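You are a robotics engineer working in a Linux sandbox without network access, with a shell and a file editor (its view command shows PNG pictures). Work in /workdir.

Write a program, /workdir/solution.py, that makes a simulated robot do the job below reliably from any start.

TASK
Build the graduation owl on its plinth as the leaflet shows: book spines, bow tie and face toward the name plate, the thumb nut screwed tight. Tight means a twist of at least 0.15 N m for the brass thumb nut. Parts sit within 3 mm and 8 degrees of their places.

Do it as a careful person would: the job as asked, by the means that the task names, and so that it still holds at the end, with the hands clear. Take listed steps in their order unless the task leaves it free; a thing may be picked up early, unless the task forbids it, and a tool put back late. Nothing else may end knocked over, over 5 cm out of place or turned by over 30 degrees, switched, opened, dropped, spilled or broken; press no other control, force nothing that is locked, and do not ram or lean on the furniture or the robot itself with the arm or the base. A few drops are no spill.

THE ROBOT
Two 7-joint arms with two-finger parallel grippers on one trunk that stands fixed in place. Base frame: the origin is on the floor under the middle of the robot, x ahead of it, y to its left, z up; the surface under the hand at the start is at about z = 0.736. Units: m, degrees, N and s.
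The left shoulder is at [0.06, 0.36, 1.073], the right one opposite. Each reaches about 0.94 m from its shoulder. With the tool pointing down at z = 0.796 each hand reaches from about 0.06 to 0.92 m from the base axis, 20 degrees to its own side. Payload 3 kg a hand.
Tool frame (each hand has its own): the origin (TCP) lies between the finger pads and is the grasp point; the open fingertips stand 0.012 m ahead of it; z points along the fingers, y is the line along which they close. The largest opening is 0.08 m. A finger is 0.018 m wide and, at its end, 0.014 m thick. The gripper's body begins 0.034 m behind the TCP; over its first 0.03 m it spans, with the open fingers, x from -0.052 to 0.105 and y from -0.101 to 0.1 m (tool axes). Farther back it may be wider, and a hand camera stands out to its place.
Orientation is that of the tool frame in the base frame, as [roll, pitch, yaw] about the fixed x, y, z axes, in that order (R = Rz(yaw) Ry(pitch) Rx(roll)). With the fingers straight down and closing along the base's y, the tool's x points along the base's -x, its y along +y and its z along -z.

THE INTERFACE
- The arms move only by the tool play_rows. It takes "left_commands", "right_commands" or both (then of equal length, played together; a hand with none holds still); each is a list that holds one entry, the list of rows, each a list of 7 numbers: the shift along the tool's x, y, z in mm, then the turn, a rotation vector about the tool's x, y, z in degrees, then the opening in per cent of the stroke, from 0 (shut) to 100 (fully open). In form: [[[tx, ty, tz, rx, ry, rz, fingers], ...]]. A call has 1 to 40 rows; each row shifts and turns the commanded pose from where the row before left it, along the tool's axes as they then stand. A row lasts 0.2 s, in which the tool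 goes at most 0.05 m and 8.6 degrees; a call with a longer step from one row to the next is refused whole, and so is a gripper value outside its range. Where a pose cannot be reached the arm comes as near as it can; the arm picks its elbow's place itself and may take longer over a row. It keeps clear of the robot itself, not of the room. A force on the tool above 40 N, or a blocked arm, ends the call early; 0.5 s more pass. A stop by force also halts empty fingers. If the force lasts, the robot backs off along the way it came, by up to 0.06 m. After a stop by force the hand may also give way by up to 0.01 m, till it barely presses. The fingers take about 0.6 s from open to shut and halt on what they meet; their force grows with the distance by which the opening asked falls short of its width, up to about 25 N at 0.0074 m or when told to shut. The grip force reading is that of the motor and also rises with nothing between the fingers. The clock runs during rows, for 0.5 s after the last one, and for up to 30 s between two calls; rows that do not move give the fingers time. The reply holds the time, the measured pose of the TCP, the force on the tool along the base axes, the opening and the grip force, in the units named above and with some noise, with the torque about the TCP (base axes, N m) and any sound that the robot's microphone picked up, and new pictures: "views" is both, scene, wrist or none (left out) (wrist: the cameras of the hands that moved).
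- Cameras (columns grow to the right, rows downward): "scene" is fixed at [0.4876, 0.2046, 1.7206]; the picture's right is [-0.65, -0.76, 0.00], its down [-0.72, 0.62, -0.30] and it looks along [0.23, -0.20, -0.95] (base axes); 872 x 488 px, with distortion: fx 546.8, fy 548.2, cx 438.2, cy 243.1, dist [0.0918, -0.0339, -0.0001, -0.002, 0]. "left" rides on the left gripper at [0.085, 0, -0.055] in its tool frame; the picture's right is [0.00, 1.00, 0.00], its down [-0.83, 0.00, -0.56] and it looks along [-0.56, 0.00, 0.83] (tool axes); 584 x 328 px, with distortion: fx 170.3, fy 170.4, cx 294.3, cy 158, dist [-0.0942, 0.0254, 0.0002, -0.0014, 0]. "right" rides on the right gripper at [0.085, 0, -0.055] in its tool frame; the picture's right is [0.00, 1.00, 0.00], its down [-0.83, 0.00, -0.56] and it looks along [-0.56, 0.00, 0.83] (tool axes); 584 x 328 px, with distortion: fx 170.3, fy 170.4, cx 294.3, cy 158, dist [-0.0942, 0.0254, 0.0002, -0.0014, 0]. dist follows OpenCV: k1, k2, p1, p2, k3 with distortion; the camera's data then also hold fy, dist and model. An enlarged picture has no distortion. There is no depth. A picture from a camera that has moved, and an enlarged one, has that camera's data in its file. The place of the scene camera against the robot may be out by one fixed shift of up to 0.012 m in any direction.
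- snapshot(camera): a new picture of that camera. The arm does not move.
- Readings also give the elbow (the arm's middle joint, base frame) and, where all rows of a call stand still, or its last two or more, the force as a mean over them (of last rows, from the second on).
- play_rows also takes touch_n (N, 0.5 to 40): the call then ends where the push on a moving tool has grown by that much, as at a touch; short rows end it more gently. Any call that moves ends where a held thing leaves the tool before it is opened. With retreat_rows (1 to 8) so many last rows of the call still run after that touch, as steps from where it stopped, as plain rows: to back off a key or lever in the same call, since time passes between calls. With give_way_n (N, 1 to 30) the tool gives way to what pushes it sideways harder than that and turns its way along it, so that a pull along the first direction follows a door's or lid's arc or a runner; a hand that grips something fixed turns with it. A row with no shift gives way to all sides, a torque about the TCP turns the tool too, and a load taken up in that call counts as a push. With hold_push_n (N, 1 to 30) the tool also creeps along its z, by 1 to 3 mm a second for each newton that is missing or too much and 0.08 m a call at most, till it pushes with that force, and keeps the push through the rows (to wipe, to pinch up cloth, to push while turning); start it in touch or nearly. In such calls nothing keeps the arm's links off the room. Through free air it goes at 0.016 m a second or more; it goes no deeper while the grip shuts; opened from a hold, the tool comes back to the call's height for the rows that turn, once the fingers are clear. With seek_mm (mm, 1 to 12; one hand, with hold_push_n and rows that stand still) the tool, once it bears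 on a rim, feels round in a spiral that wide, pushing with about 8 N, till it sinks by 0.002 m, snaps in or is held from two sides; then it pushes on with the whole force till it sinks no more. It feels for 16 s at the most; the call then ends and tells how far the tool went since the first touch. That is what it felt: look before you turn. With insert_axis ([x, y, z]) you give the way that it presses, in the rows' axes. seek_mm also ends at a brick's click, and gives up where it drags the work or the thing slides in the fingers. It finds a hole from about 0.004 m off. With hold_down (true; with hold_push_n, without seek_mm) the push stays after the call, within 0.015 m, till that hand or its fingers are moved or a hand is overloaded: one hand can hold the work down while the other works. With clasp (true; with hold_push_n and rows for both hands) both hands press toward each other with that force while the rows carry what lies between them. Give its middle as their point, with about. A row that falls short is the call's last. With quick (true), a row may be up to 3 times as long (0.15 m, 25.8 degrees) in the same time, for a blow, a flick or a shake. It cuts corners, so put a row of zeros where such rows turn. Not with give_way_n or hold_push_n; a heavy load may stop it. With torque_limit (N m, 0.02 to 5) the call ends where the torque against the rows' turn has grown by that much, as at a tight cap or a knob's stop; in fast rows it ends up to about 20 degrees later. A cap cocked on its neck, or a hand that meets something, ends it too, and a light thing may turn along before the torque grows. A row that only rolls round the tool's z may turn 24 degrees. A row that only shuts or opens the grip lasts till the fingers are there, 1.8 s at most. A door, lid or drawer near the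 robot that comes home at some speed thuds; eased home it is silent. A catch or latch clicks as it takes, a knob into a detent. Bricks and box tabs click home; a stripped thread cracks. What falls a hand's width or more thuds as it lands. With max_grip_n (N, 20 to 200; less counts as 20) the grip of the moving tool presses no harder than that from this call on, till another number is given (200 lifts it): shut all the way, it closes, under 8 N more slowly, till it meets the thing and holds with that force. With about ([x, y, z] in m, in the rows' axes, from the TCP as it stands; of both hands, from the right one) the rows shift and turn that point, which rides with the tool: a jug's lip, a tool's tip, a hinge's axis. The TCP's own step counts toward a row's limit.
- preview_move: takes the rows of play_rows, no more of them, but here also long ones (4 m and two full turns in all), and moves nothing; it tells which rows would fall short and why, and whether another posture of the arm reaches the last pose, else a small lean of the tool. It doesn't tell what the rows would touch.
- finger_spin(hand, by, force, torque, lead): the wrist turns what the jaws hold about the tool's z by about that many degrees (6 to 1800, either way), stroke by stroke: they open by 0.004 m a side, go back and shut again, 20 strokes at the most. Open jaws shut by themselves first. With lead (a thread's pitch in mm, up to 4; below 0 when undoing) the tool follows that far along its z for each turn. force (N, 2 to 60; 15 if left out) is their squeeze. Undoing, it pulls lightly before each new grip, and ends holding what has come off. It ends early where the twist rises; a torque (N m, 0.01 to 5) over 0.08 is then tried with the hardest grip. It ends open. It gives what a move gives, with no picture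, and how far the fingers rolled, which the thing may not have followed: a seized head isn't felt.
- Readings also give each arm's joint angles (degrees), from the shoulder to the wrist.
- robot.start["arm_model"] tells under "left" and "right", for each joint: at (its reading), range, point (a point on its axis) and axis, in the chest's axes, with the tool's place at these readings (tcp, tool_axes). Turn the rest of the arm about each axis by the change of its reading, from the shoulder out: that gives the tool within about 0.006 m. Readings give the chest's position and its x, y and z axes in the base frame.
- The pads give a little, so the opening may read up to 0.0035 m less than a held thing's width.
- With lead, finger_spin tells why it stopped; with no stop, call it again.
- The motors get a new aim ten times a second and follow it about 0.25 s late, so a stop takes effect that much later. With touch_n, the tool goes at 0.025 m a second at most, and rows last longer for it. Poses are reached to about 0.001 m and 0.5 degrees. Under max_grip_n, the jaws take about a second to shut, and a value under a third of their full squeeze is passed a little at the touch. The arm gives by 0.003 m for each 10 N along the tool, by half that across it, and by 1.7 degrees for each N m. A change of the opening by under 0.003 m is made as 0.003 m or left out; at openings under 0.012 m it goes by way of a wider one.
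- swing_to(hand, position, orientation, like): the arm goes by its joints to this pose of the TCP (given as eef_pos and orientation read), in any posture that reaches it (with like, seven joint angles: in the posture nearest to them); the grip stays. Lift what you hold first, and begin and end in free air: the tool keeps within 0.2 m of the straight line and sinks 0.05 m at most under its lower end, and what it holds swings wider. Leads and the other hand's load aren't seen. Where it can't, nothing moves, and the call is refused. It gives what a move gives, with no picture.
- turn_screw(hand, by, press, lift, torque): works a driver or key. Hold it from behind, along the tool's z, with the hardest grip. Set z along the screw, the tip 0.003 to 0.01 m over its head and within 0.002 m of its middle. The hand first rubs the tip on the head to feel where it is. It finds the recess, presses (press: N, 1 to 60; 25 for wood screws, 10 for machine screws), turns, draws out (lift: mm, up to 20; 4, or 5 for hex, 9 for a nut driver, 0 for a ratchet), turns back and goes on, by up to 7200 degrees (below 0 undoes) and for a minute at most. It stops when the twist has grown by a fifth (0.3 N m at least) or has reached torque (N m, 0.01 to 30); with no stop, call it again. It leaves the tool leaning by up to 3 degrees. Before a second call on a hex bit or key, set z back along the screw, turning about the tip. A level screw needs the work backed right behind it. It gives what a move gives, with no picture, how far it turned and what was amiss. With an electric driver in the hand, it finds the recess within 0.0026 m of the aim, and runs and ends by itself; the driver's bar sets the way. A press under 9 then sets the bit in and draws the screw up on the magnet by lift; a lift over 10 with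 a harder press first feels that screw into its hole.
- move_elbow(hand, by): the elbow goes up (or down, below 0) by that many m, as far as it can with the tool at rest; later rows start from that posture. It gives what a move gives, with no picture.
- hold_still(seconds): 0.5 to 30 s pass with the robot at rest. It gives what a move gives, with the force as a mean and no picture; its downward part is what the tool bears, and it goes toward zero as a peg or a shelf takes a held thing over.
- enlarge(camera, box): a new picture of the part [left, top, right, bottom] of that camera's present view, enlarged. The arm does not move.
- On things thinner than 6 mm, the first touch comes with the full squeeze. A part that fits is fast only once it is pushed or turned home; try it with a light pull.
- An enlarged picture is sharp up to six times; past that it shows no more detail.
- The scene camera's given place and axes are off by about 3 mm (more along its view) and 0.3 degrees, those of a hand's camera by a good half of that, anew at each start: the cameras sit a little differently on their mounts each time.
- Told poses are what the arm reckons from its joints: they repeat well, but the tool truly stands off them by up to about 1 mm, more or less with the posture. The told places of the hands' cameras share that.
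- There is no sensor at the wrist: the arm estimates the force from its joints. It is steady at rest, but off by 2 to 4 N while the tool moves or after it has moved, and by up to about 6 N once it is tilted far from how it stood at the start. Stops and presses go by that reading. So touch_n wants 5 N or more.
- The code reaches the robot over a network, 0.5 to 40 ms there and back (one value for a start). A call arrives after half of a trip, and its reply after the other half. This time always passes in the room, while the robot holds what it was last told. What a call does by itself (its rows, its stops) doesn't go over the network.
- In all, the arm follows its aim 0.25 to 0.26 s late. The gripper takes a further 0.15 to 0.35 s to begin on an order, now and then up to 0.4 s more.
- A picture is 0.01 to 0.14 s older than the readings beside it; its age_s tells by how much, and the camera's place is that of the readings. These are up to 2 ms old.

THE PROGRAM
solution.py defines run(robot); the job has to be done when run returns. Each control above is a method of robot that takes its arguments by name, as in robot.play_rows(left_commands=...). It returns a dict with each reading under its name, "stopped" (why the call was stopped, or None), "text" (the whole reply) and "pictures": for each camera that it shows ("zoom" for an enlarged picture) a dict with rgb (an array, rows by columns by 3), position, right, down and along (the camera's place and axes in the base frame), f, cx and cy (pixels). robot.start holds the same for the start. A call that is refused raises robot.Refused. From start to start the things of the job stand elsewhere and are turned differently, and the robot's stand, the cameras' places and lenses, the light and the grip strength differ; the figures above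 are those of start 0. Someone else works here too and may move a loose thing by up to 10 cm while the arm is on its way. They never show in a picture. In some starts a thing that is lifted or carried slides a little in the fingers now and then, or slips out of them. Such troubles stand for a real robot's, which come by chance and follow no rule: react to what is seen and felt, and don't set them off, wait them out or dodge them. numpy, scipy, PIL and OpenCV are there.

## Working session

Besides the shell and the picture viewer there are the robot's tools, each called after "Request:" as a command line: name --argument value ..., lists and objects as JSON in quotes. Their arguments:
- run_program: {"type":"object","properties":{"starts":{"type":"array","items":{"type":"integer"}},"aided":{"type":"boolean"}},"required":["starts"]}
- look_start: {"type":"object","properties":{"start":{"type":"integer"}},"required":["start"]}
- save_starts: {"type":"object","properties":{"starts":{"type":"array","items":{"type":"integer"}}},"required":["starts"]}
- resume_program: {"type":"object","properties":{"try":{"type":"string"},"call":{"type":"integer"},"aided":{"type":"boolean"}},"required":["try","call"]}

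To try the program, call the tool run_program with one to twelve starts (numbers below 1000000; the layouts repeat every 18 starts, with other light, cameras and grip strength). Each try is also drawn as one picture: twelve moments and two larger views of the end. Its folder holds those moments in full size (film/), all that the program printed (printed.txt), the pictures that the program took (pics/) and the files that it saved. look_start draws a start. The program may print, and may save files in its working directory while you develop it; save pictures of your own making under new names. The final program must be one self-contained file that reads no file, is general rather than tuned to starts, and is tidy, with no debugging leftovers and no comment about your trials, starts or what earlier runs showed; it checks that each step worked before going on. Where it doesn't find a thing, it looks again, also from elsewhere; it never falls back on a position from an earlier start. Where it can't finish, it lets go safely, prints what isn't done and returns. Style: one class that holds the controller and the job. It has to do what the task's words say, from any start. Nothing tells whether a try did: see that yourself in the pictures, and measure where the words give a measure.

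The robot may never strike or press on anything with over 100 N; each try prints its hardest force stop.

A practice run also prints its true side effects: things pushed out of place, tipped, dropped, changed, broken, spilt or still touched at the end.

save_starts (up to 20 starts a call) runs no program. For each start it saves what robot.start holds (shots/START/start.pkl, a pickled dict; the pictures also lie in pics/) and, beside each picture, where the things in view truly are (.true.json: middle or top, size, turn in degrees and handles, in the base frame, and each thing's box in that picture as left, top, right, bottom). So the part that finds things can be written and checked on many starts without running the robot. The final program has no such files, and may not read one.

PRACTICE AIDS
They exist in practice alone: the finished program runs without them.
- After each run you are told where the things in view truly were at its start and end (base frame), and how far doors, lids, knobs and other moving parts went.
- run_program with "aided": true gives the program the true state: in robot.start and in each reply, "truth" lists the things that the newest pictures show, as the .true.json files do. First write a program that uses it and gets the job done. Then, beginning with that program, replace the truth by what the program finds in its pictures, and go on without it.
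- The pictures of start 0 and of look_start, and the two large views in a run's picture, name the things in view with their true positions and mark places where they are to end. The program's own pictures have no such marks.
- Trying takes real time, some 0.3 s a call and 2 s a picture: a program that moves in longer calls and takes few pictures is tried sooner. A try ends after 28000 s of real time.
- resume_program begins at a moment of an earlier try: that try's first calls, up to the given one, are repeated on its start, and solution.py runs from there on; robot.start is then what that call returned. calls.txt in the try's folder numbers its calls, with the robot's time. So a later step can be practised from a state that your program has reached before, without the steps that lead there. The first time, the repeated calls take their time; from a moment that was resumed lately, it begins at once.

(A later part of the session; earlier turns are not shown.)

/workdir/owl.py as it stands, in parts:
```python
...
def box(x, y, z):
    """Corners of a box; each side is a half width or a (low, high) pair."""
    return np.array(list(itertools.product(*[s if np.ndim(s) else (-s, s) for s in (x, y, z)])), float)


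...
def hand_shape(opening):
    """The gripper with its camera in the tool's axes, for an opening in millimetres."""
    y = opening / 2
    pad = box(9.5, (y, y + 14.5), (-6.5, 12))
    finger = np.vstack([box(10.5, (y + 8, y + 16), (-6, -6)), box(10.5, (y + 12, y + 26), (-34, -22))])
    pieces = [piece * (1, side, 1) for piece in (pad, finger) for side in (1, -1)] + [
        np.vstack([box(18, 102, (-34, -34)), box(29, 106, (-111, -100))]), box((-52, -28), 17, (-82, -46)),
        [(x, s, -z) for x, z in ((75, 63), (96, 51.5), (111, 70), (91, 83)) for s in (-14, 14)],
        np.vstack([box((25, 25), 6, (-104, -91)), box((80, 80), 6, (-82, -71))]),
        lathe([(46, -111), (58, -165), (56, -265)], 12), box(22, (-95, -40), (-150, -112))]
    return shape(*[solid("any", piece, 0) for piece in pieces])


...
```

```bash
cd /workdir; python3 - <<'E'
p='src/a_geom.py'
s=open(p).read()
a="box(22, (-95, -40), (-150, -112))]"
assert s.count(a)==1
open(p,'w').write(s.replace(a,"box(25, 95, (-150, -112))]"))
E
sh build.sh; diff owl.py solution.py; cat tmp/sim.py | head -120
```

```text
249c249
<         lathe([(46, -111), (58, -165), (56, -265)], 12), box(25, 95, (-150, -112))]
---
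>         lathe([(46, -111), (58, -165), (56, -265)], 12), box(22, (-95, -40), (-150, -112))]
"""kinematic rehearsal of the job: python sim.py mode [layouts]"""
from case import *
from dev import fmt
from multiprocessing import Pool
import owl
SRC={0:'019_start0',3:'019_start3',4:'019_start4',6:'019_start6',10:'019_start10',11:'019_start11',9:'020_start27',15:'020_start33',19:'020_start19',25:'020_start25',30:'020_start30'}
SRC.update({k:f'026_start{k}' for k in(1,2,5,7,8,12)});SRC.update({k:f'030_start{k}' for k in(13,14,16,17)})
SRC.update({100:'033_start1000',104:'034_start1004',101:'034_start1001',103:'034_start1003',105:'034_start1005'})
class Sim(OwlBuilder):
    drop=None;verbose=0
    def survey(s,*w):
        s.known.update(s.lost);s.lost={}
        if 'plinth' in s.known: s.note('plinth',s.known['plinth'])
    def recover(s): pass
    def withdraw(s): pass
    def scatter(s,name,rests,r0,r1):
        p=s.known[name];cloud=s.cloud(name)
        for _ in range(200):
            a=s.rng.uniform(0,6.3);spot=p[:2,3]+s.rng.uniform(r0,r1)*np.array([np.cos(a),np.sin(a)])
            P=turned_about(name,spot,s.table.z,[rests[s.rng.integers(len(rests))]]);q=P[s.rng.integers(len(P))]
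            c=tuple(np.int32((spot-GRID[0,0])/CELL))
            if .55<spot[0]<.9 and s.table.bare[c] and spot[1]<np.max(s.sites,0)[1]+.02 and rise_needed([(SHAPES[name],q)],cloud,0,.006)<=0: s.note(name,q);return
    def pick(s,name,hand,grip):
        s.tried[hand,grip.pose.tobytes()]+=1
        if s.mode=='move' and name not in s.hit and name not in('plinth','tassel') and s.rng.random()<.5:
            s.hit.add(name);s.scatter(name,RESTS[name][:1],.05,.1);s.o.append(f'{name}:moved');raise RuntimeError('x')
        s.table.bare |= widen(relief([(SHAPES[name], s.known[name])], s.table.z + 5 * MM), 5 * MM) > 0
        if s.mode=='drop' and name not in s.hit and name!='plinth' and s.rng.random()<.5:
            s.hit.add(name);s.scatter(name,RESTS[name][1:],.0,.1);s.o.append(f'{name}:drop{s.known[name][2,:3].round(1)}');raise RuntimeError('x')
        p=inv(grip.pose)@shift(*s.rng.normal(0,.0004,3))@turn(s.rng.normal(0,.7,3))
        s.held=Record(name=name,hand=hand,width=grip.width,prior=p,pose=p,quality=SURE);s.note(name,at(z=20)@s.known[name])
        s.o.append(f'{name[:3]}{s.last.cost:.0f}')
    def plan(s,name,*a):
        t=time.time();s.last=super().plan(name,*a)
        if s.verbose: print('plan',name,fmt(s.known[name]),fmt(s.last),f'{time.time()-t:.1f}s')
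        return s.last
    def put_down(s,goal):
        n=s.held.name;s.held=None;s.note(n,goal);s.o[-1]+='h' if goal[2,3]-s.table.z>.01 and goal[2,2]>.99 else '_' if goal[2,2]>.99 else '~'
        if n=='plinth': s.o[-1]+=fmt(goal)
    def travel(s,*a): pass
    def lower(s,goal,*a): s.goal=goal
    def release(s,*a):
        n=s.held.name;s.held=None;p=s.goal;f=SHAPES[n];up=p[:3,:3]@toppled(f,p[None,2,:3])[0];m=placed(p,f.middle[None])[0]
        p=shift(*m)@turn(unit(cross(up,Z)),np.degrees(np.arccos(min(1,up[2]))))@shift(*-m)@p
        s.lost[n]=settle(n,shift(z=s.table.z-placed(p,f.corners)[:,2].min())@p,s.table.z);s.o[-1]+=f'ASIDE{p[2,:3].round(1)}'
    def mount(s,goal):
        n=s.held.name;s.held=None;s.known[n]=goal;s.tight=True;assert s.accept(n)
    def persist(s,step,*names):
        s.tried.clear()
        for k in range(8):
            try: s.survey();return step(*names)
            except Exception as e:
                if not isinstance(e,RuntimeError): import traceback;traceback.print_exc();break
                if 'no grip' in str(e) or 'well' in str(e): break
        n=names[0];s.o.append(f'DEAD:{n}{fmt(s.known.get(n))}');s.held=None
        pickle.dump({k:v for k,v in vars(s).items() if k not in('robot','troubles')},open(f'/workdir/tmp/dead/{s.tag}_{n}.pkl','wb'))
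        s.known[n]=s.places(n)[0];s.tight=True;s.accept(n)
def make(k,mode='plain',seed=0):
    st=pickle.load(open('/workdir/shots/0/start.pkl','rb'));b=Sim(Record(start=st,Refused=ZeroDivisionError));b.reading=dict(st)
    if isinstance(k,str): vars(b).update(pickle.load(open(f'/workdir/tmp/dead/{k}.pkl','rb')));return b
    r=SRC[k];vars(b).update(pickle.load(open(f'/workdir/tmp/lay/{r}.pkl' if r<'021' or r[:3]=='033' else states(r)[1],'rb')))
    b.clutter[b.table.bulky[tuple(np.int32((b.clutter[:,:2]-GRID[0,0])/CELL+.5).T)],2]=b.table.z+.032
    dz=b.known['red book'][2,3]-b.table.z;b.table.z+=dz
    for n,p in b.known.items():
        lo=placed(p,SHAPES[n].corners)[:,2].min()-b.table.z
        if abs(lo)<.006: b.known[n]=shift(z=-lo)@p
    b.mode,b.o,b.lost,b.hit,b.rng,b.tag=mode,[],{},set(),np.random.default_rng(seed*100+k),f'{mode}{seed}_{k}';return b
def one(a):
    cv2.setNumThreads(1);b=make(*a);t=time.time();owl.print=lambda *a:0;b.build()
    return f'{a[0]} {time.time()-t:.0f}s '+' '.join(b.o)
if __name__=='__main__':
    for l in Pool(1).imap(one,[(k,sys.argv[1],int(sys.argv[2])) for k in (list(map(int,sys.argv[3:])) or sorted(SRC))]): print(l,flush=True)
```

```bash
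cd /workdir; cat src/e_plan.py
```

```text
# ---------------------------------------------------------------- reach and clearance

DOWN = turn(Y, 180)  # fingers down, the camera toward -x
SIDE = {"left": 1, "right": -1}
OTHER = {"left": "right", "right": "left"}
HIGH = 1.04  # a height of the tool that clears all that stands on the table
SWAY = 0.045  # how far the forearm may be from where it would be with the elbow up
NEAREST_WALL = 0.55  # the room is free at least this far to the left
PARK = {hand: shift(0.41, 0.38 * SIDE[hand], HIGH) @ DOWN for hand in HANDS}
PALM = shape(*hand_shape(0).solids[4:])
FOREARM = shape(solid("any", np.vstack([lathe([(50, -115), (50, 115)], 8)[:, [0, 2, 1]], lathe([(58, -390)], 8)]), 0))


def forearm_pose(shoulder, tools):
    """Where the forearm of an arm with its elbow up is for tool poses: at the wrist, y along
    the wrist's hinge and z pointing away from the elbow."""
    upper, lower = 0.3266, 0.3928
    axis = tools[..., :3, 2]
    hub = tools[..., :3, 3] - 0.207 * axis - shoulder
    hinge = unit(cross(Z, hub))
    for _ in range(6):
        wrist = hub - 0.088 * unit(cross(axis, hinge))
        span, plane = norm(wrist, axis=-1), unit(cross(Z, wrist))
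        dip = np.arccos(np.clip((span ** 2 + lower ** 2 - upper ** 2) / (2 * span * lower), -1, 1)) + 0.2116
        along = unit(wrist) * np.cos(dip)[..., None] + unit(cross(plane, wrist)) * np.sin(dip)[..., None]
        straight = np.clip(dot(along, axis), 0, 1)[..., None] ** 2  # near a straight wrist the elbow helps out
        hinge = unit(cross(along, axis) + 0.8 * straight * plane + 0.3 * hinge)
    poses, across = np.array(tools), unit(cross(hinge, along))
    poses[..., :3, :] = np.stack([across, cross(along, across), along, wrist + shoulder], -1)
    return poses


def crowding(hand, joints, wall):
    """How near joints are to the other hand at rest or to a wall on the left; over 1 is too near."""
    apart = norm(joints[..., :2] - PARK[OTHER[hand]][:2, 3], axis=-1)
    wall = np.maximum(NEAREST_WALL, wall - 0.14 * abs(0.8 - joints[..., 0]))  # it may run askew
    return np.maximum((0.45 - apart) / 0.17, (joints[..., 1] + 0.18 - wall) / 0.06)


def strain(hand, shoulder, tools, wall):
    """How hard tool poses are for an arm: 0 is easy, infinite is out of reach or crowded."""
    arm = forearm_pose(shoulder, tools)
    hinge, along, wrist = (arm[..., :3, k] for k in (1, 2, 3))
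    axis, point = tools[..., :3, 2], tools[..., :3, 3]
    span, out = norm(wrist - shoulder, axis=-1), unit(cross(axis, hinge))
    twist = np.degrees(np.arccos(np.clip(dot(hinge, unit(cross(Z, wrist - shoulder))), -1, 1)))
    flex = np.degrees(np.arctan2(dot(cross(along, axis), hinge), dot(along, axis)))
    roll = SIDE[hand] * np.degrees(np.arctan2(-dot(tools[..., :3, 1], out), -dot(tools[..., :3, 0], out)))
    joints = np.array([point - 0.06 * axis, point - 0.207 * axis, wrist])
    used = [(span - 0.64) / 0.074, (0.4 - span) / 0.12, (twist - 45) / 85, (abs(flex - 73) - 48) / 50,
            (abs((roll + 225) % 360 - 180) - 120) / 36, crowding(hand, joints, wall).max(0), 20 * axis[..., 2]]
    used = np.maximum(used, 0)
    cocked = np.maximum(axis[..., 2] - along[..., 2] + 0.05, 0) * np.maximum(dot(along, axis), 0)
    flat = np.maximum(axis[..., 2] + 0.55, 0)
    return np.where(used.max(0) < 1, (2 * used ** 3 + 6 * used ** 12).sum(0) + 9 * cocked + 40 * flat ** 2, np.inf)


def kinematics(model, angles):
    """The tool's pose, and a point and the axis of each joint, for joint angles; in the chest's axes."""
    link, points, axes = np.eye(4), [], []
    for point, axis, angle in zip(np.array(model["point"]), np.array(model["axis"]), angles - model["at"]):
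        points.append(link[:3, :3] @ point + link[:3, 3])
        axes.append(link[:3, :3] @ axis)
        link = link @ shift(*point) @ turn(axis, angle) @ shift(*-point)
    tool = shift(*model["tcp"])
    tool[:3, :3] = np.transpose(model["tool_axes"])
    return link @ tool, np.array(points), np.array(axes)


def posture(model, angles, goal, lever=0.3):
    """Takes the tool to a pose with the least motion of the joints, as the arm does; a miss in its turn
    counts as it would at the end of a lever. Gives the joint angles, the miss and the place of the elbow."""
    for _ in range(3):
        tool, points, axes = kinematics(model, angles)
        rates = np.r_[cross(axes, tool[:3, 3] - points).T, lever * axes.T]
        miss = np.r_[goal[:3, 3] - tool[:3, 3], lever * np.radians(rotvec(goal @ inv(tool)))]
        angles = angles + np.degrees(rates.T @ np.linalg.solve(rates @ rates.T + 2e-4 * np.eye(6), miss))
    return angles, norm(miss), points[3]


def rehearse(model, angles, way):
    """Follows tool poses from a posture. Gives, for each pose, the miss, how near (in degrees)
    each joint is to its end, and the place of the elbow."""
    angles, (low, high), steps = np.array(angles, float), np.transpose(model["range"]), []
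    for goal in way:
        angles, miss, elbow = posture(model, angles, goal)
        steps.append((miss, np.minimum(angles - low, high - angles), elbow))
    return [np.array(column) for column in zip(*steps)]


def way_home(model, angles, goal):
    """Postures by which an arm gets bit by bit to a pose of its tool, bent as it was at the start.
    The tool first rises to that height, if it has to, and then keeps it."""
    here, (low, high) = kinematics(model, angles)[0], np.transpose(model["range"])
    home, rise = posture(model, np.array(model["at"]), goal)[0], goal[2, 3] - here[2, 3]
    for share in np.linspace(0, 1, int(abs(home - angles).max() / 15) + 2)[int(rise < 0.03):]:
        step = angles + share * (home - angles)
        for _ in range(3):
            step = np.clip(posture(model, step, blend(shift(z=rise) @ here, goal, share), 0)[0], low + 5, high - 5)
        yield step


def tilt_of(tool):
    """The turn about a level axis that leans the tool from straight down, as a rotation vector."""
    return unit(cross(-Z, tool[:3, 2])) * np.degrees(np.arccos(np.clip(-tool[2, 2], -1, 1)))


def swings(start, goal):
    """The two straight ways between tool poses, spinning one way round or the other, in small steps."""
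    first, last = tilt_of(start), tilt_of(goal)
    upright = turn(-first) @ shift(*-start[:3, 3]) @ start
    short = rotvec(turn(-last) @ goal @ inv(upright))[2]
    for spin in (short, short - np.copysign(360, short)):
        count = 2 * int(max(gap(start, goal)[0] / 0.04, np.hypot(spin, norm(last - first)) / 7.5) + 1)
        yield np.array([shift(*(start[:3, 3] + s * (goal[:3, 3] - start[:3, 3]))) @ turn(first + s * (last - first))
                        @ turn(Z, s * spin) @ upright for s in np.linspace(0, 1, count + 1)])


def summit(things):
    """The highest point of (shape, pose) pairs over each small patch of the table."""
    points = np.vstack([np.zeros((0, 3))] + [placed(pose, form.skin) for form, pose in things])
    points = points[np.argsort(-points[:, 2])]
    return points[np.unique(np.round(points[:, :2] / (2 * MM)) @ (1, 4096), return_index=True)[1]]


def rise_needed(things, cloud, floor, margin):
    """How far (shape, pose) pairs have to go up (below 0: may go down) to stay above a floor and
    above a cloud of points, keeping a margin."""
    need = -np.inf
    for form, pose in things:
        corners = placed(pose, form.corners)
        need = max(need, floor + margin - corners[:, 2].min())
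        nearby = under(cloud, corners, margin)
        for piece in form.solids:
            points = under(nearby, placed(pose, piece.corners), margin)
            if len(points):
                normals = piece.planes[:, :3] @ pose[:3, :3].T
                slope = normals[:, 2:] + 1e-9
                meet = (normals @ (points - pose[:3, 3]).T + piece.planes[:, 3:] - margin) / slope
                first, last = meet[slope[:, 0] > 0].max(0), meet[slope[:, 0] < 0].min(0)
                need = last.max(where=last > first, initial=need)
    return need


def meets(things, name, pose, margin=25 * MM):
    """Whether (shape, pose) pairs that come down from above get near a thing at a pose."""
    return rise_needed(things, placed(pose, SHAPES[name].skin), 0, margin) > 0


def under(cloud, corners, margin):
    low, high = corners.min(0) - margin, corners.max(0) + margin
    x, y = cloud[:, 0], cloud[:, 1]
    return cloud[(x > low[0]) & (x < high[0]) & (y > low[1]) & (y < high[1])]


# ---------------------------------------------------------------- grips and seats

def grip(yaw, lean, height, width, out=0.0, ahead=3.0, cost=0.0, skew=np.eye(4)):
    """A grip on a part. The fingers close along the part's y, turned by yaw, on a point at that
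    height, out from its axis and ahead of the TCP. They lean about that line (above 0: the
    camera goes up). Opened, they clear its width."""
    pose = at(z=height) @ skew @ turn(Z, yaw) @ at(out) @ DOWN @ turn(Y, lean) @ at(z=-ahead)
    return Record(pose=pose, width=width, cost=cost + 2 * (lean < -20))


def grips_for(name):
    leans = (-70, -50, -32, -18, 0, 20, 35, 43, 50, 70)
    if "book" in name:
        length, width = np.ptp(SHAPES[name].corners, axis=0)[:2] / MM
        sides = [(0, width, 31, 0, 0), (90, length, 17, 3, 1)][:1 + (length < 77)]
        return [grip(yaw + half, lean, 8, span, out, ahead, cost) for yaw, span, end, ahead, cost in sides
                for half in (0, 180) for lean in leans for out in (-end, 0, end) if out * lean >= 0]
    if name == "body":
        return [grip(yaw, lean, 30, 55, 0, 4, abs(lean) / 100) for yaw in range(0, 360, 20) for lean in leans]
    if name == "head":
        return [grip(yaw + half, lean, 22, 56, 0, 4, 2 * (abs(yaw) > 20) + abs(lean) / 100)
                for half in (90, 270) for yaw in (0, 16, -16, 60, -60) for lean in leans]
    if name == "collar":
        return [grip(yaw, lean, 6, 42, cost=3, skew=at(y=-7.4)) for yaw in (0, 180) for lean in leans] + [
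            grip(yaw + half, lean, 6, 27.2) for half in (90, 270) for yaw in range(-28, 29, 14) for lean in leans]
    if name == "mortarboard":
        return [grip(yaw, lean, 14, 56, out, cost=abs(lean) / 100) for yaw in range(0, 360, 90) for lean in leans
                for out in (-17, 0, 17) if out * lean > 0 or not out]
    if name == "tassel":  # only with its ring at the very tips of the fingers does it get down to the mortarboard
        turns = [(yaw + half, abs(yaw) / 100) for half in (0, 180) for yaw in (0, 20, -20, 40, -40)]
        return [grip(yaw, 0, 3, 20.8, 0, 9.6, cost, at(3.2)) for yaw, cost in turns] + [
            grip(yaw, lean, 3, 20.8, -0.15 * np.sign(lean) * max(0, 45 - abs(lean)), 3, cost + min(abs(lean) / 15, 5))
            for yaw, cost in turns for lean in range(-75, 76, 15)]
    if name == "nut":
        return [grip(yaw, lean, 5, 25) for yaw in range(0, 360, 15) for lean in leans]
    if name == "plinth":
        return [grip(yaw, lean, height, width, 0, 2, cost + abs(lean) / 30)
                for yaw in range(0, 360, 90) for lean in (-40, -20, 0, 20, 40)
                for height, width, cost in ((168, 10, 0), (178, 10, 15), (194, 5, 30))]
    skews = [(np.eye(4), 0)] + [(turn(axis, 15), 14) for axis in (X, -X, Z, -Z)]
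    return [grip(yaw, lean, 29.4, 36, out * (abs(lean) > 30), 4, cost, skew)
            for yaw, out in ((0, 2), (180, -2)) for lean in range(-114, 121, 12) for skew, cost in skews]


def clear_of_table(name, *poses):
    """The grips on a thing, raised where the fingertips would touch a table at height zero
    as the thing rests on it or lies in some further poses."""
    keep, ups = (1.5 if name == "tassel" or "wing" in name else 2.5) * MM, np.array([*RESTS[name], *poses])[:, 2]
    for grip in grips_for(name):
        tips = placed(grip.pose, box(9.5, grip.width / 2 + 12, (-6.5, 12)) * MM)
        lifts = np.maximum(0, keep - (tips @ ups[:, :3].T).min(0) - ups[:, 3])[:, None] * ups[:, :3]
        _, tilted, steep = (ups[:, :3] @ grip.pose[:3, :3]).T
        offered = (steep < -0.55) & (abs(tilted) < 0.1)
        for lift in {tuple(lift) for lift in lifts[offered].round(4) + 0.0} or [(0, 0, 0)]:
            yield Record(pose=shift(*lift) @ grip.pose, width=grip.width, cost=grip.cost)


HOOKS = [turn(Z, yaw) @ at(SLOT - TAB, 0, -BRIDGE) for yaw in (0, 180)]  # wings in a pair of slots
SEATS = {  # the parts' places on the plinth, in the leaflet's order
    "red book": [at(z=14)], "green book": [at(z=30)], "blue book": [at(z=46)], "body": [at(z=62)],
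    "wing": [at(z=114) @ hook for hook in HOOKS], "second wing": [at(z=114) @ hook for hook in HOOKS],
    "collar": [at(z=114)], "head": [at(z=126)],
    "mortarboard": [at(z=166) @ turn(Z, yaw) for yaw in range(0, 360, 90)],
    "tassel": [at(z=182) @ turn(Z, -17)],  # the nut takes it on to -20
    "nut": [at(z=188) @ turn(Z, yaw) for yaw in range(0, 360, 30)],
}
FALLS = dict.fromkeys(("wing", "second wing", "tassel", "nut"), 0.3)  # the fall in mm that costs 1, else 3
LONGEST_FALLS = {  # how far in mm over its place a thing may be let go, else 70
    "wing": 6, "second wing": 6, "head": 57, "mortarboard": 17, "tassel": 3.5, "nut": 3, "plinth": 3,
}
PLAY = {"wing": 10, "second wing": 10, "nut": 20}  # by how many degrees a seated part may seem to be off, else 7
REGRIP = 11  # what it costs to put a thing down and grip it anew
OWL = {name: seats[name == "second wing"] for name, seats in SEATS.items()}


def matches(name, a, b, distance, degrees):
    """Whether two poses of a part are near each other, at its hole or at a wing's tab."""
    tip = at(TAB, 0, 30) if "wing" in name else np.eye(4)
    return near(a @ tip, b @ tip, distance, degrees)


def owl_shape(built):
    """The plinth with some parts as one shape, without the faint edges between the books and the loose tassel."""
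    return shape(*[solid(list(PAINT)[piece.paint], placed(pose, piece.corners) / MM,
                         3 if len(piece.rim) and "book" not in name else 0)
                   for name, pose in {"plinth": np.eye(4), **built}.items() if name != "tassel"
                   for piece in SHAPES[name].solids])


@lru_cache(None)
def seating_grips(name):
    """The grips by which a part can be taken all the way to its place on the owl."""
    before = list(OWL)[:list(OWL).index(name)]
    cloud = summit([(SHAPES["plinth"], np.eye(4))] + [(SHAPES[part], OWL[part]) for part in before])
    return [grip for grip in clear_of_table(name) if (name != "nut" or grip.pose[2, 2] < -0.999) and all(
        rise_needed([(hand_shape(min(80, round(grip.width + extra))), OWL[name] @ grip.pose)], cloud, 0, MM)
        < 2 * FALLS.get(name, 3) * MM for extra in (0, 12))]


def landings(name, in_hand):
    """Tool poses in which a held part may be let go just over the origin, and what each costs.
    It is to come to lie as nearly upright as it can; a wing, with its tab down."""
    form, wanted = SHAPES[name], X if "wing" in name else Z
    tools = np.array([DOWN @ turn(Y, lean) for lean in range(-48, 67, 3)])
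    parts = tools @ in_hand
    own, hands = placed(parts, form.corners)[..., 2].min(1), placed(tools, hand_shape(80).corners)[..., 2].min(1)
    fall = np.maximum(own - hands + 2 * MM, 0)
    tools[:, :3, 3] = np.c_[-placed(parts, form.middle[None])[:, 0, :2], fall - own]
    ends = toppled(form, parts[:, 2, :3])
    askew = ndimage.maximum_filter1d(np.arccos(0.9999 * ends @ wanted), 5)
    return tools, 20 * askew + 6 * norm(ends - parts[:, 2, :3], axis=1) + fall / (2 * MM)


def makeshift_grips(name, pose, table):
    """Grips straight across a part as it lies, for when no proper grip will do. They cost by how
    squarely the fingers meet it and by how well it can be laid down again."""
    skin = placed(pose, SHAPES[name].skin)
    pieces = matter(SHAPES[name])[:1 if name in ("body", "head") else 2]  # off its middle, a ball would shoot away
    for piece, yaw, lean in itertools.product(pieces, range(0, 360, 10), (-34, -15, 10, 35, 51)):
        corners, tool = placed(pose, piece.corners), DOWN @ turn(Y, lean)
        centre, tips = corners.mean(0), 2 * MM - placed(tool, box(9.5, 0, 12) * MM)[:, 2].min()
        deep = max(table + tips, centre[2] + 2 * MM, skin[:, 2].max() - 22 * MM + abs(lean) * MM / 5)
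        shallow = corners[:, 2].min() + 1.5 * MM + tips  # for a part that lies on something else
        for height in [deep] + [shallow] * bool(shallow > deep + 2.5 * MM):
            frame = shift(*centre[:2], height) @ turn(Z, yaw)
            x, y, z = placed(inv(frame @ tool), skin).T / MM
            across, inner = (y[(abs(x) < half) & (abs(z - 2.5) < 9.5)] for half in (9.5, 5))
            if len(inner) and 4 < np.ptp(across) < 70:
                middle = inv(pose) @ frame @ at(y=(across.min() + across.max()) / 2)
                made = grip(0, lean, 0, np.ptp(across), 0, 0, 4 * (height > deep), middle)
                made.cost += 2 * (made.width - np.ptp(inner)) + landings(name, inv(made.pose))[1].min()
                yield made


def slips_over(form, place, grip):
    """Whether the open hand can come down to a grip, and go up from it, without meeting the thing itself."""
    jaws = hand_shape(min(80, round(grip.width + 8)))
    return rise_needed([(jaws, place @ grip.pose)], placed(place, form.skin), 0, 0.5 * MM) <= 0


def cheapest_route(first, stops, last, gripping):
    """The cheapest chain of grips from a start over up to three stops to an end. first holds a cost
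    for each grip, stops and last a row of them for each place. Gives the cost and, for each
    move, the grip and the place at which it ends."""
    holding, links = [first], []
    for _ in range(3 if len(stops) else 0):
        arrive = holding[-1] + stops
        leave = arrive.min(1)[:, None] + stops + gripping + REGRIP
        holding.append(leave.min(0))
        links.append((arrive.argmin(1), leave.argmin(0)))
    totals = np.array(holding)[:, None] + last
    moves, end, choice = np.unravel_index(totals.argmin(), totals.shape)
    route = [(choice, end)]
    for came_with, came_from in reversed(links[:moves]):
        stop = came_from[route[0][0]]
        route.insert(0, (came_with[stop], stop))
    return totals.min(), route
```

```bash
cd /workdir/tmp; ls *.log | tail -20; (OMP_NUM_THREADS=1 timeout 560 python3 sim.py plain 0 13 14 4 0 1 2 3 5 6 > simA.log 2>&1 &); OMP_NUM_THREADS=1 timeout 560 python3 sim.py plain 0 7 8 9 10 11 12 15 16 17 > simB.log 2>&1; sleep 5; cat simA.log simB.log
```

```text
13 88s pli0_(709.3,84.0,738.1 y75.0 t0.0) red3 gre8 blu7 bod3 win32h win4 sec47h sec20~ sec4 pli0_(640.0,307.5,738.1 y165.0 t0.0) col3 hea1 mor14_ mor0 tas7 nut16_ nut0
14 48s pli0_(790.0,290.0,752.5 y75.0 t0.0) red8_ red4 gre13_ gre2 blu21_ blu0 bod3 win6 sec18h sec6 col9 hea5 mor0 tas2 nut2
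4 32s red4 gre13_ gre2 blu5 bod3 win3 sec16h sec3 pli1_(590.0,55.0,737.6 y-165.0 t0.0) col9 hea1 mor2 tas2 nut20_ nut0
0 84s pli0_(657.5,85.0,733.7 y30.0 t0.0) red14_ red2 gre4 blu23 bod2 pli0_(735.0,117.5,733.7 y90.0 t0.0) win16h win4 sec18h sec3 col2 hea16_ hea5 mor1 tas2 nut11_ nut0
1 106s red18_ red3 gre14_ gre1 blu19_ blu1 bod4 win2 pli1_(770.0,152.5,736.5 y-120.0 t0.0) sec37h sec6 pli0_(622.5,195.0,736.5 y-150.0 t0.0) col3 hea3 mor2 tas2 nut18_ nut5
2 51s red13 gre5 blu9 bod2 pli0_(687.5,177.5,741.8 y-105.0 t0.0) win15~ win0 sec3 pli0_(742.5,237.5,741.8 y-30.0 t0.0) col1 hea4 mor3 tas1 nut22_ nut0
7 56s red16_ red5 gre3 blu15 bod5 pli1_(722.5,357.5,739.6 y-120.0 t0.0) win17h win5 sec16~ sec2 col10 hea5 mor11 tas2 nut0
8 66s pli1_(778.1,118.2,743.4 y105.0 t0.0) red2 gre13_ gre2 blu2 bod2 pli0_(737.5,237.5,743.4 y90.0 t0.0) win20h win2 sec15h sec2 pli0_(780.0,340.0,743.4 y-15.0 t0.0) col1 hea3 mor7 tas1 nut15_ nut0
9 48s red16_ red4 gre16_ gre4 blu13 bod4 pli0_(727.5,195.0,742.6 y75.0 t0.0) win5 sec16h sec3 col8 hea4 mor2 tas2 nut0
10 49s red3 gre15 blu20_ blu2 bod4 win14~ win0 sec26h sec7 col17_ col0 hea5 mor0 tas4 nut1
11 56s red7 gre16_ gre5 blu16 bod4 pli0_(660.0,75.0,746.1 y90.0 t0.0) win17h win4 sec5 col4 hea11 mor0 tas2 nut0
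12 40s red8 gre5 blu14 bod3 pli0_(700.0,294.6,740.3 y-90.0 t0.0) win1 sec22~ sec1 pli0_(655.0,360.0,740.3 y45.0 t0.0) hea5_ col7 hea1 mor0 tas2 nut0
15 53s red7 gre3 blu17_ blu5 bod2 pli1_(752.5,26.1,732.9 y-90.0 t0.0) win12 sec15~ sec1 col3 hea7 mor0 tas8 nut16_ nut1
16 37s red3 gre4 blu14 bod3 pli1_(772.5,185.0,745.7 y75.0 t0.0) win16~ win1 sec26ASIDE[0.9 0.  0.4] sec3 pli0_(665.0,62.5,745.7 y-30.0 t0.0) col3 hea3 mor0 tas2 nut2
17 44s pli1_(756.0,45.0,747.9 y90.0 t0.0) red4 gre7 blu11 bod1 pli1_(660.0,270.0,747.9 y90.0 t0.0) win9 sec35h sec3 col14_ col4 hea5 mor0 tas2 nut14_ nut1
ls: cannot access '*.log': No such file or directory
```

```bash
cd /workdir/tmp; sleep 20; cat simA.log | tail -3; pgrep -fa sim.py; cd ..; ls -d runs/* 2>/dev/null | tail -3; ls; d=$(ls -d */*6025*); echo $d; cat $d/printed.txt; grep -n -i "stop\|force" $d/calls.txt | head -20; head -5 $d/calls.txt
```

```text
1 106s red18_ red3 gre14_ gre1 blu19_ blu1 bod4 win2 pli1_(770.0,152.5,736.5 y-120.0 t0.0) sec37h sec6 pli0_(622.5,195.0,736.5 y-150.0 t0.0) col3 hea3 mor2 tas2 nut18_ nut5
2 51s red13 gre5 blu9 bod2 pli0_(687.5,177.5,741.8 y-105.0 t0.0) win15~ win0 sec3 pli0_(742.5,237.5,741.8 y-30.0 t0.0) col1 hea4 mor3 tas1 nut22_ nut0
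3 52s red15_ red3 gre1 blu14_ blu1 bod3 win15h win3 sec10ASIDE[ 0.9 -0.   0.4] pli1_(775.8,75.3,743.5 y-105.0 t0.0) sec1 col6 hea1 mor6 tas3 nut5
29893 timeout 560 python3 sim.py plain 0 13 14 4 0 1 2 3 5 6
runs/077_start6028
runs/077_start6029
runs/078_start0
__pycache__
build.sh
dev.py
lib.py
owl.py
pics
runs
shots
solution.py
src
start0
tmp
runs/077_start6025
Trouble: the head does not go onto the plinth.
Trouble: the left forearm has no room.
The owl is built and its nut is tight.
1 3.2 s play_rows
2 5.7 s play_rows
3 7.2 s play_rows
4 7.2 s snapshot
5 7.2 s enlarge
```

```bash
cd /workdir; ls runs/077_start6027 runs/077_start6027/film | head -40; ls runs/077_start6027/pics | wc -l; cat runs/077_start6027/printed.txt; cat tmp/mont.py; grep -n "REVERSIBLE" -B3 -A8 src/[cd]_*.py | head -80
```

```text
runs/077_start6027:
calls.txt
film
film.png
pics
printed.txt
solution.py

runs/077_start6027/film:
00_0s.png
01_52s.png
02_111s.png
03_161s.png
04_230s.png
05_364s.png
06_515s.png
07_799s.png
08_940s.png
09_1115s.png
10_1451s.png
11_1691s.png
902
Trouble: the blue book has slipped out of the hand.
Trouble: the body has slipped out of the hand.
Trouble: the right hand did not get there (out of reach).
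Trouble: the right hand did not get there (out of reach).
Trouble: the right hand did not get there (out of reach).
Trouble: the right hand did not get there (out of reach).
Trouble: the right hand did not get there (out of reach).
The owl is built and its nut is tight.
import sys,cv2,numpy as np,os
def mont(fs,out,cols=2,scale=1):
    ims=[]
    for f in fs:
        im=cv2.imread(f) if isinstance(f,str) else f.copy()
        if scale!=1: im=cv2.resize(im,None,fx=scale,fy=scale,interpolation=cv2.INTER_AREA if scale<1 else cv2.INTER_CUBIC)
        if isinstance(f,str): cv2.putText(im,os.path.basename(f)[:-4],(4,14),0,.5,(0,255,255),1)
        ims.append(im)
    h=max(i.shape[0] for i in ims);w=max(i.shape[1] for i in ims)
    rows=(len(ims)+cols-1)//cols
    o=np.zeros((rows*h,cols*w,3),np.uint8)
    for k,im in enumerate(ims): o[k//cols*h:k//cols*h+im.shape[0],k%cols*w:k%cols*w+im.shape[1]]=im
    cv2.imwrite(out,o,[1,92] if out.endswith('jpg') else [])
if __name__=='__main__': mont(sys.argv[4:],sys.argv[1],int(sys.argv[2]),float(sys.argv[3]))
src/d_find.py-8-def settle(name, pose, table):
src/d_find.py-9-    """The resting pose that a measured pose is close to, else that pose itself."""
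src/d_find.py-10-    form = SHAPES[name]
src/d_find.py:11:    if name in REVERSIBLE and pose[2, 2] < -0.3:
src/d_find.py-12-        pose = flipped(name, pose)
src/d_find.py-13-    up = max((pose[:3, :3] @ rest[2, :3] for rest in RESTS[name]), key=lambda axis: axis[2])
src/d_find.py-14-    middle = placed(pose, form.middle[None])[0]
src/d_find.py-15-    flat = shift(*middle) @ turn(cross(up, Z), np.degrees(1)) @ shift(*-middle) @ pose
src/d_find.py-16-    over = placed(flat, form.corners)[:, 2].min() - table
src/d_find.py-17-    return shift(z=-over) @ flat if up[2] > 0.997 and abs(over) < 3 * MM else pose
src/d_find.py-18-
src/d_find.py-19-
```

```bash
cd /workdir; tail -3 tmp/simA.log; pgrep -fa sim.py; md5sum solution.py owl.py; diff owl.py solution.py; python3 - <<'E'
import cv2,glob,numpy as np
for r in ('077_start6027','077_start6028'):
    o=[]
    for f in sorted(glob.glob(f'runs/{r}/pics/*.png'))[:420]:
        im=cv2.imread(f);h=cv2.cvtColor(im,cv2.COLOR_BGR2HSV)
        m=((abs(h[...,0].astype(int)*2-213)<9)&(h[...,1]>80)).mean()
        if m>.06:o.append((f.split('/')[-1][:-4],round(float(m),2)))
    print(r,o)
E
```

```text
2 51s red13 gre5 blu9 bod2 pli0_(687.5,177.5,741.8 y-105.0 t0.0) win15~ win0 sec3 pli0_(742.5,237.5,741.8 y-30.0 t0.0) col1 hea4 mor3 tas1 nut22_ nut0
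3 52s red15_ red3 gre1 blu14_ blu1 bod3 win15h win3 sec10ASIDE[ 0.9 -0.   0.4] pli1_(775.8,75.3,743.5 y-105.0 t0.0) sec1 col6 hea1 mor6 tas3 nut5
5 30s red15_ red4 gre15_ gre4 blu9 bod1 pli1_(786.3,188.9,736.5 y75.0 t0.0) win3 sec3 pli0_(775.0,242.5,736.5 y150.0 t0.0) col6 hea5 mor2 tas2 nut0
2cd93d5c0b3989de00325d4cf66a5f52  solution.py
fc3889f48fe4422dd8e6c72e389f7303  owl.py
249c249
<         lathe([(46, -111), (58, -165), (56, -265)], 12), box(25, 95, (-150, -112))]
---
>         lathe([(46, -111), (58, -165), (56, -265)], 12), box(22, (-95, -40), (-150, -112))]
077_start6027 [('133_zoom', 0.31), ('135_zoom', 0.34), ('142_zoom', 0.36), ('144_zoom', 0.36), ('152_zoom', 0.22), ('155_zoom', 0.26), ('161_zoom', 0.1), ('214_zoom', 0.22), ('216_zoom', 0.21), ('219_zoom', 0.22), ('222_zoom', 0.24), ('228_zoom', 0.26), ('231_zoom', 0.25), ('240_zoom', 0.22), ('242_zoom', 0.26), ('248_zoom', 0.1), ('256_zoom', 0.1), ('258_zoom', 0.1), ('261_zoom', 0.1), ('266_zoom', 0.25), ('410_zoom', 0.13), ('411_zoom', 0.06), ('413_zoom', 0.14), ('414_zoom', 0.06)]
077_start6028 [('130_zoom', 0.33), ('132_zoom', 0.37), ('139_zoom', 0.41), ('188_zoom', 0.14), ('190_zoom', 0.19), ('212_zoom', 0.23), ('215_zoom', 0.26), ('221_zoom', 0.1), ('270_zoom', 0.18), ('274_zoom', 0.19), ('278_zoom', 0.32), ('280_zoom', 0.36), ('286_zoom', 0.39), ('290_zoom', 0.26), ('291_zoom', 0.43), ('294_zoom', 0.26), ('295_zoom', 0.41), ('297_zoom', 0.41), ('300_zoom', 0.4), ('304_zoom', 0.32), ('308_zoom', 0.06), ('336_zoom', 0.09), ('523_zoom', 0.07), ('561_zoom', 0.07)]
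```

```bash
cd /workdir; p=runs/077_start6027/pics; python3 tmp/mont.py tmp/m.jpg 3 0.9 $p/133_zoom.png $p/135_zoom.png $p/142_zoom.png $p/152_zoom.png $p/155_zoom.png $p/214_zoom.png $p/216_zoom.png $p/219_zoom.png $p/222_zoom.png $p/228_zoom.png $p/240_zoom.png $p/266_zoom.png
```

```text
(no output)
```

View /workdir/tmp/m.jpg

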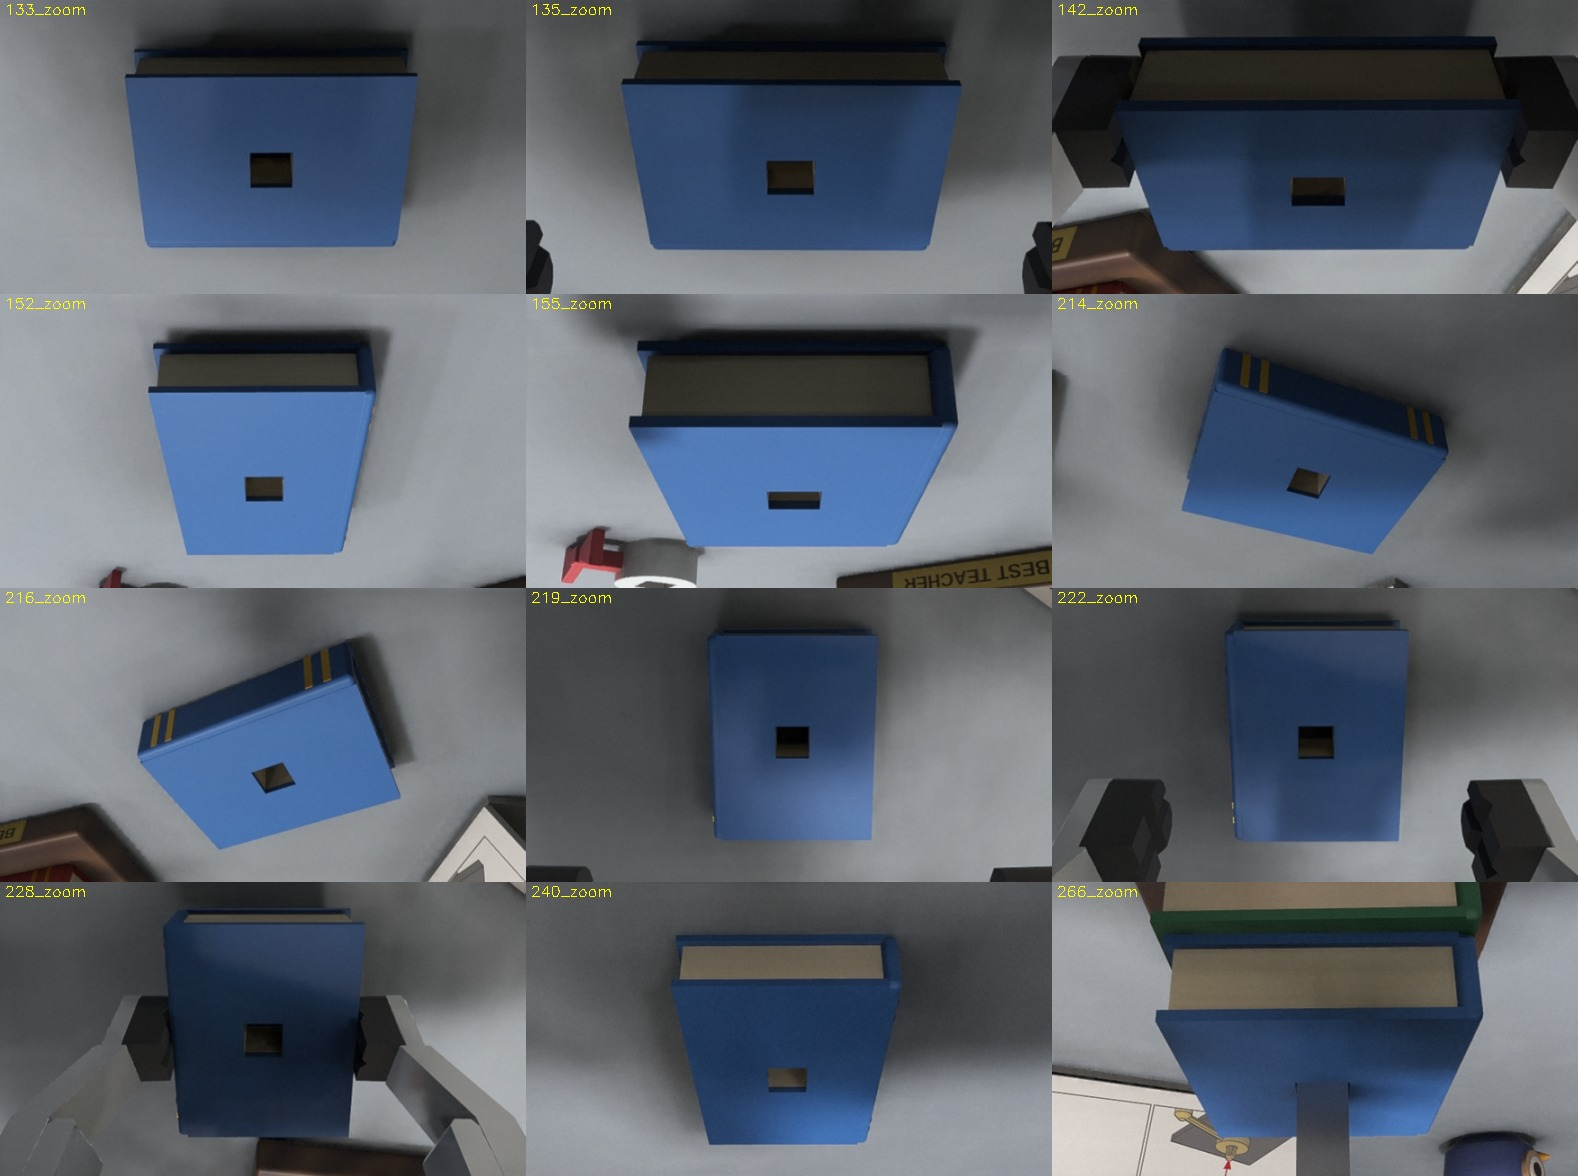

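```bash
cd /workdir; cp owl.py solution.py; cp owl.py tmp/final_079.py; python3 -c "import solution; print('ok')"; md5sum solution.py
```

```text
ok
fc3889f48fe4422dd8e6c72e389f7303  solution.py
```

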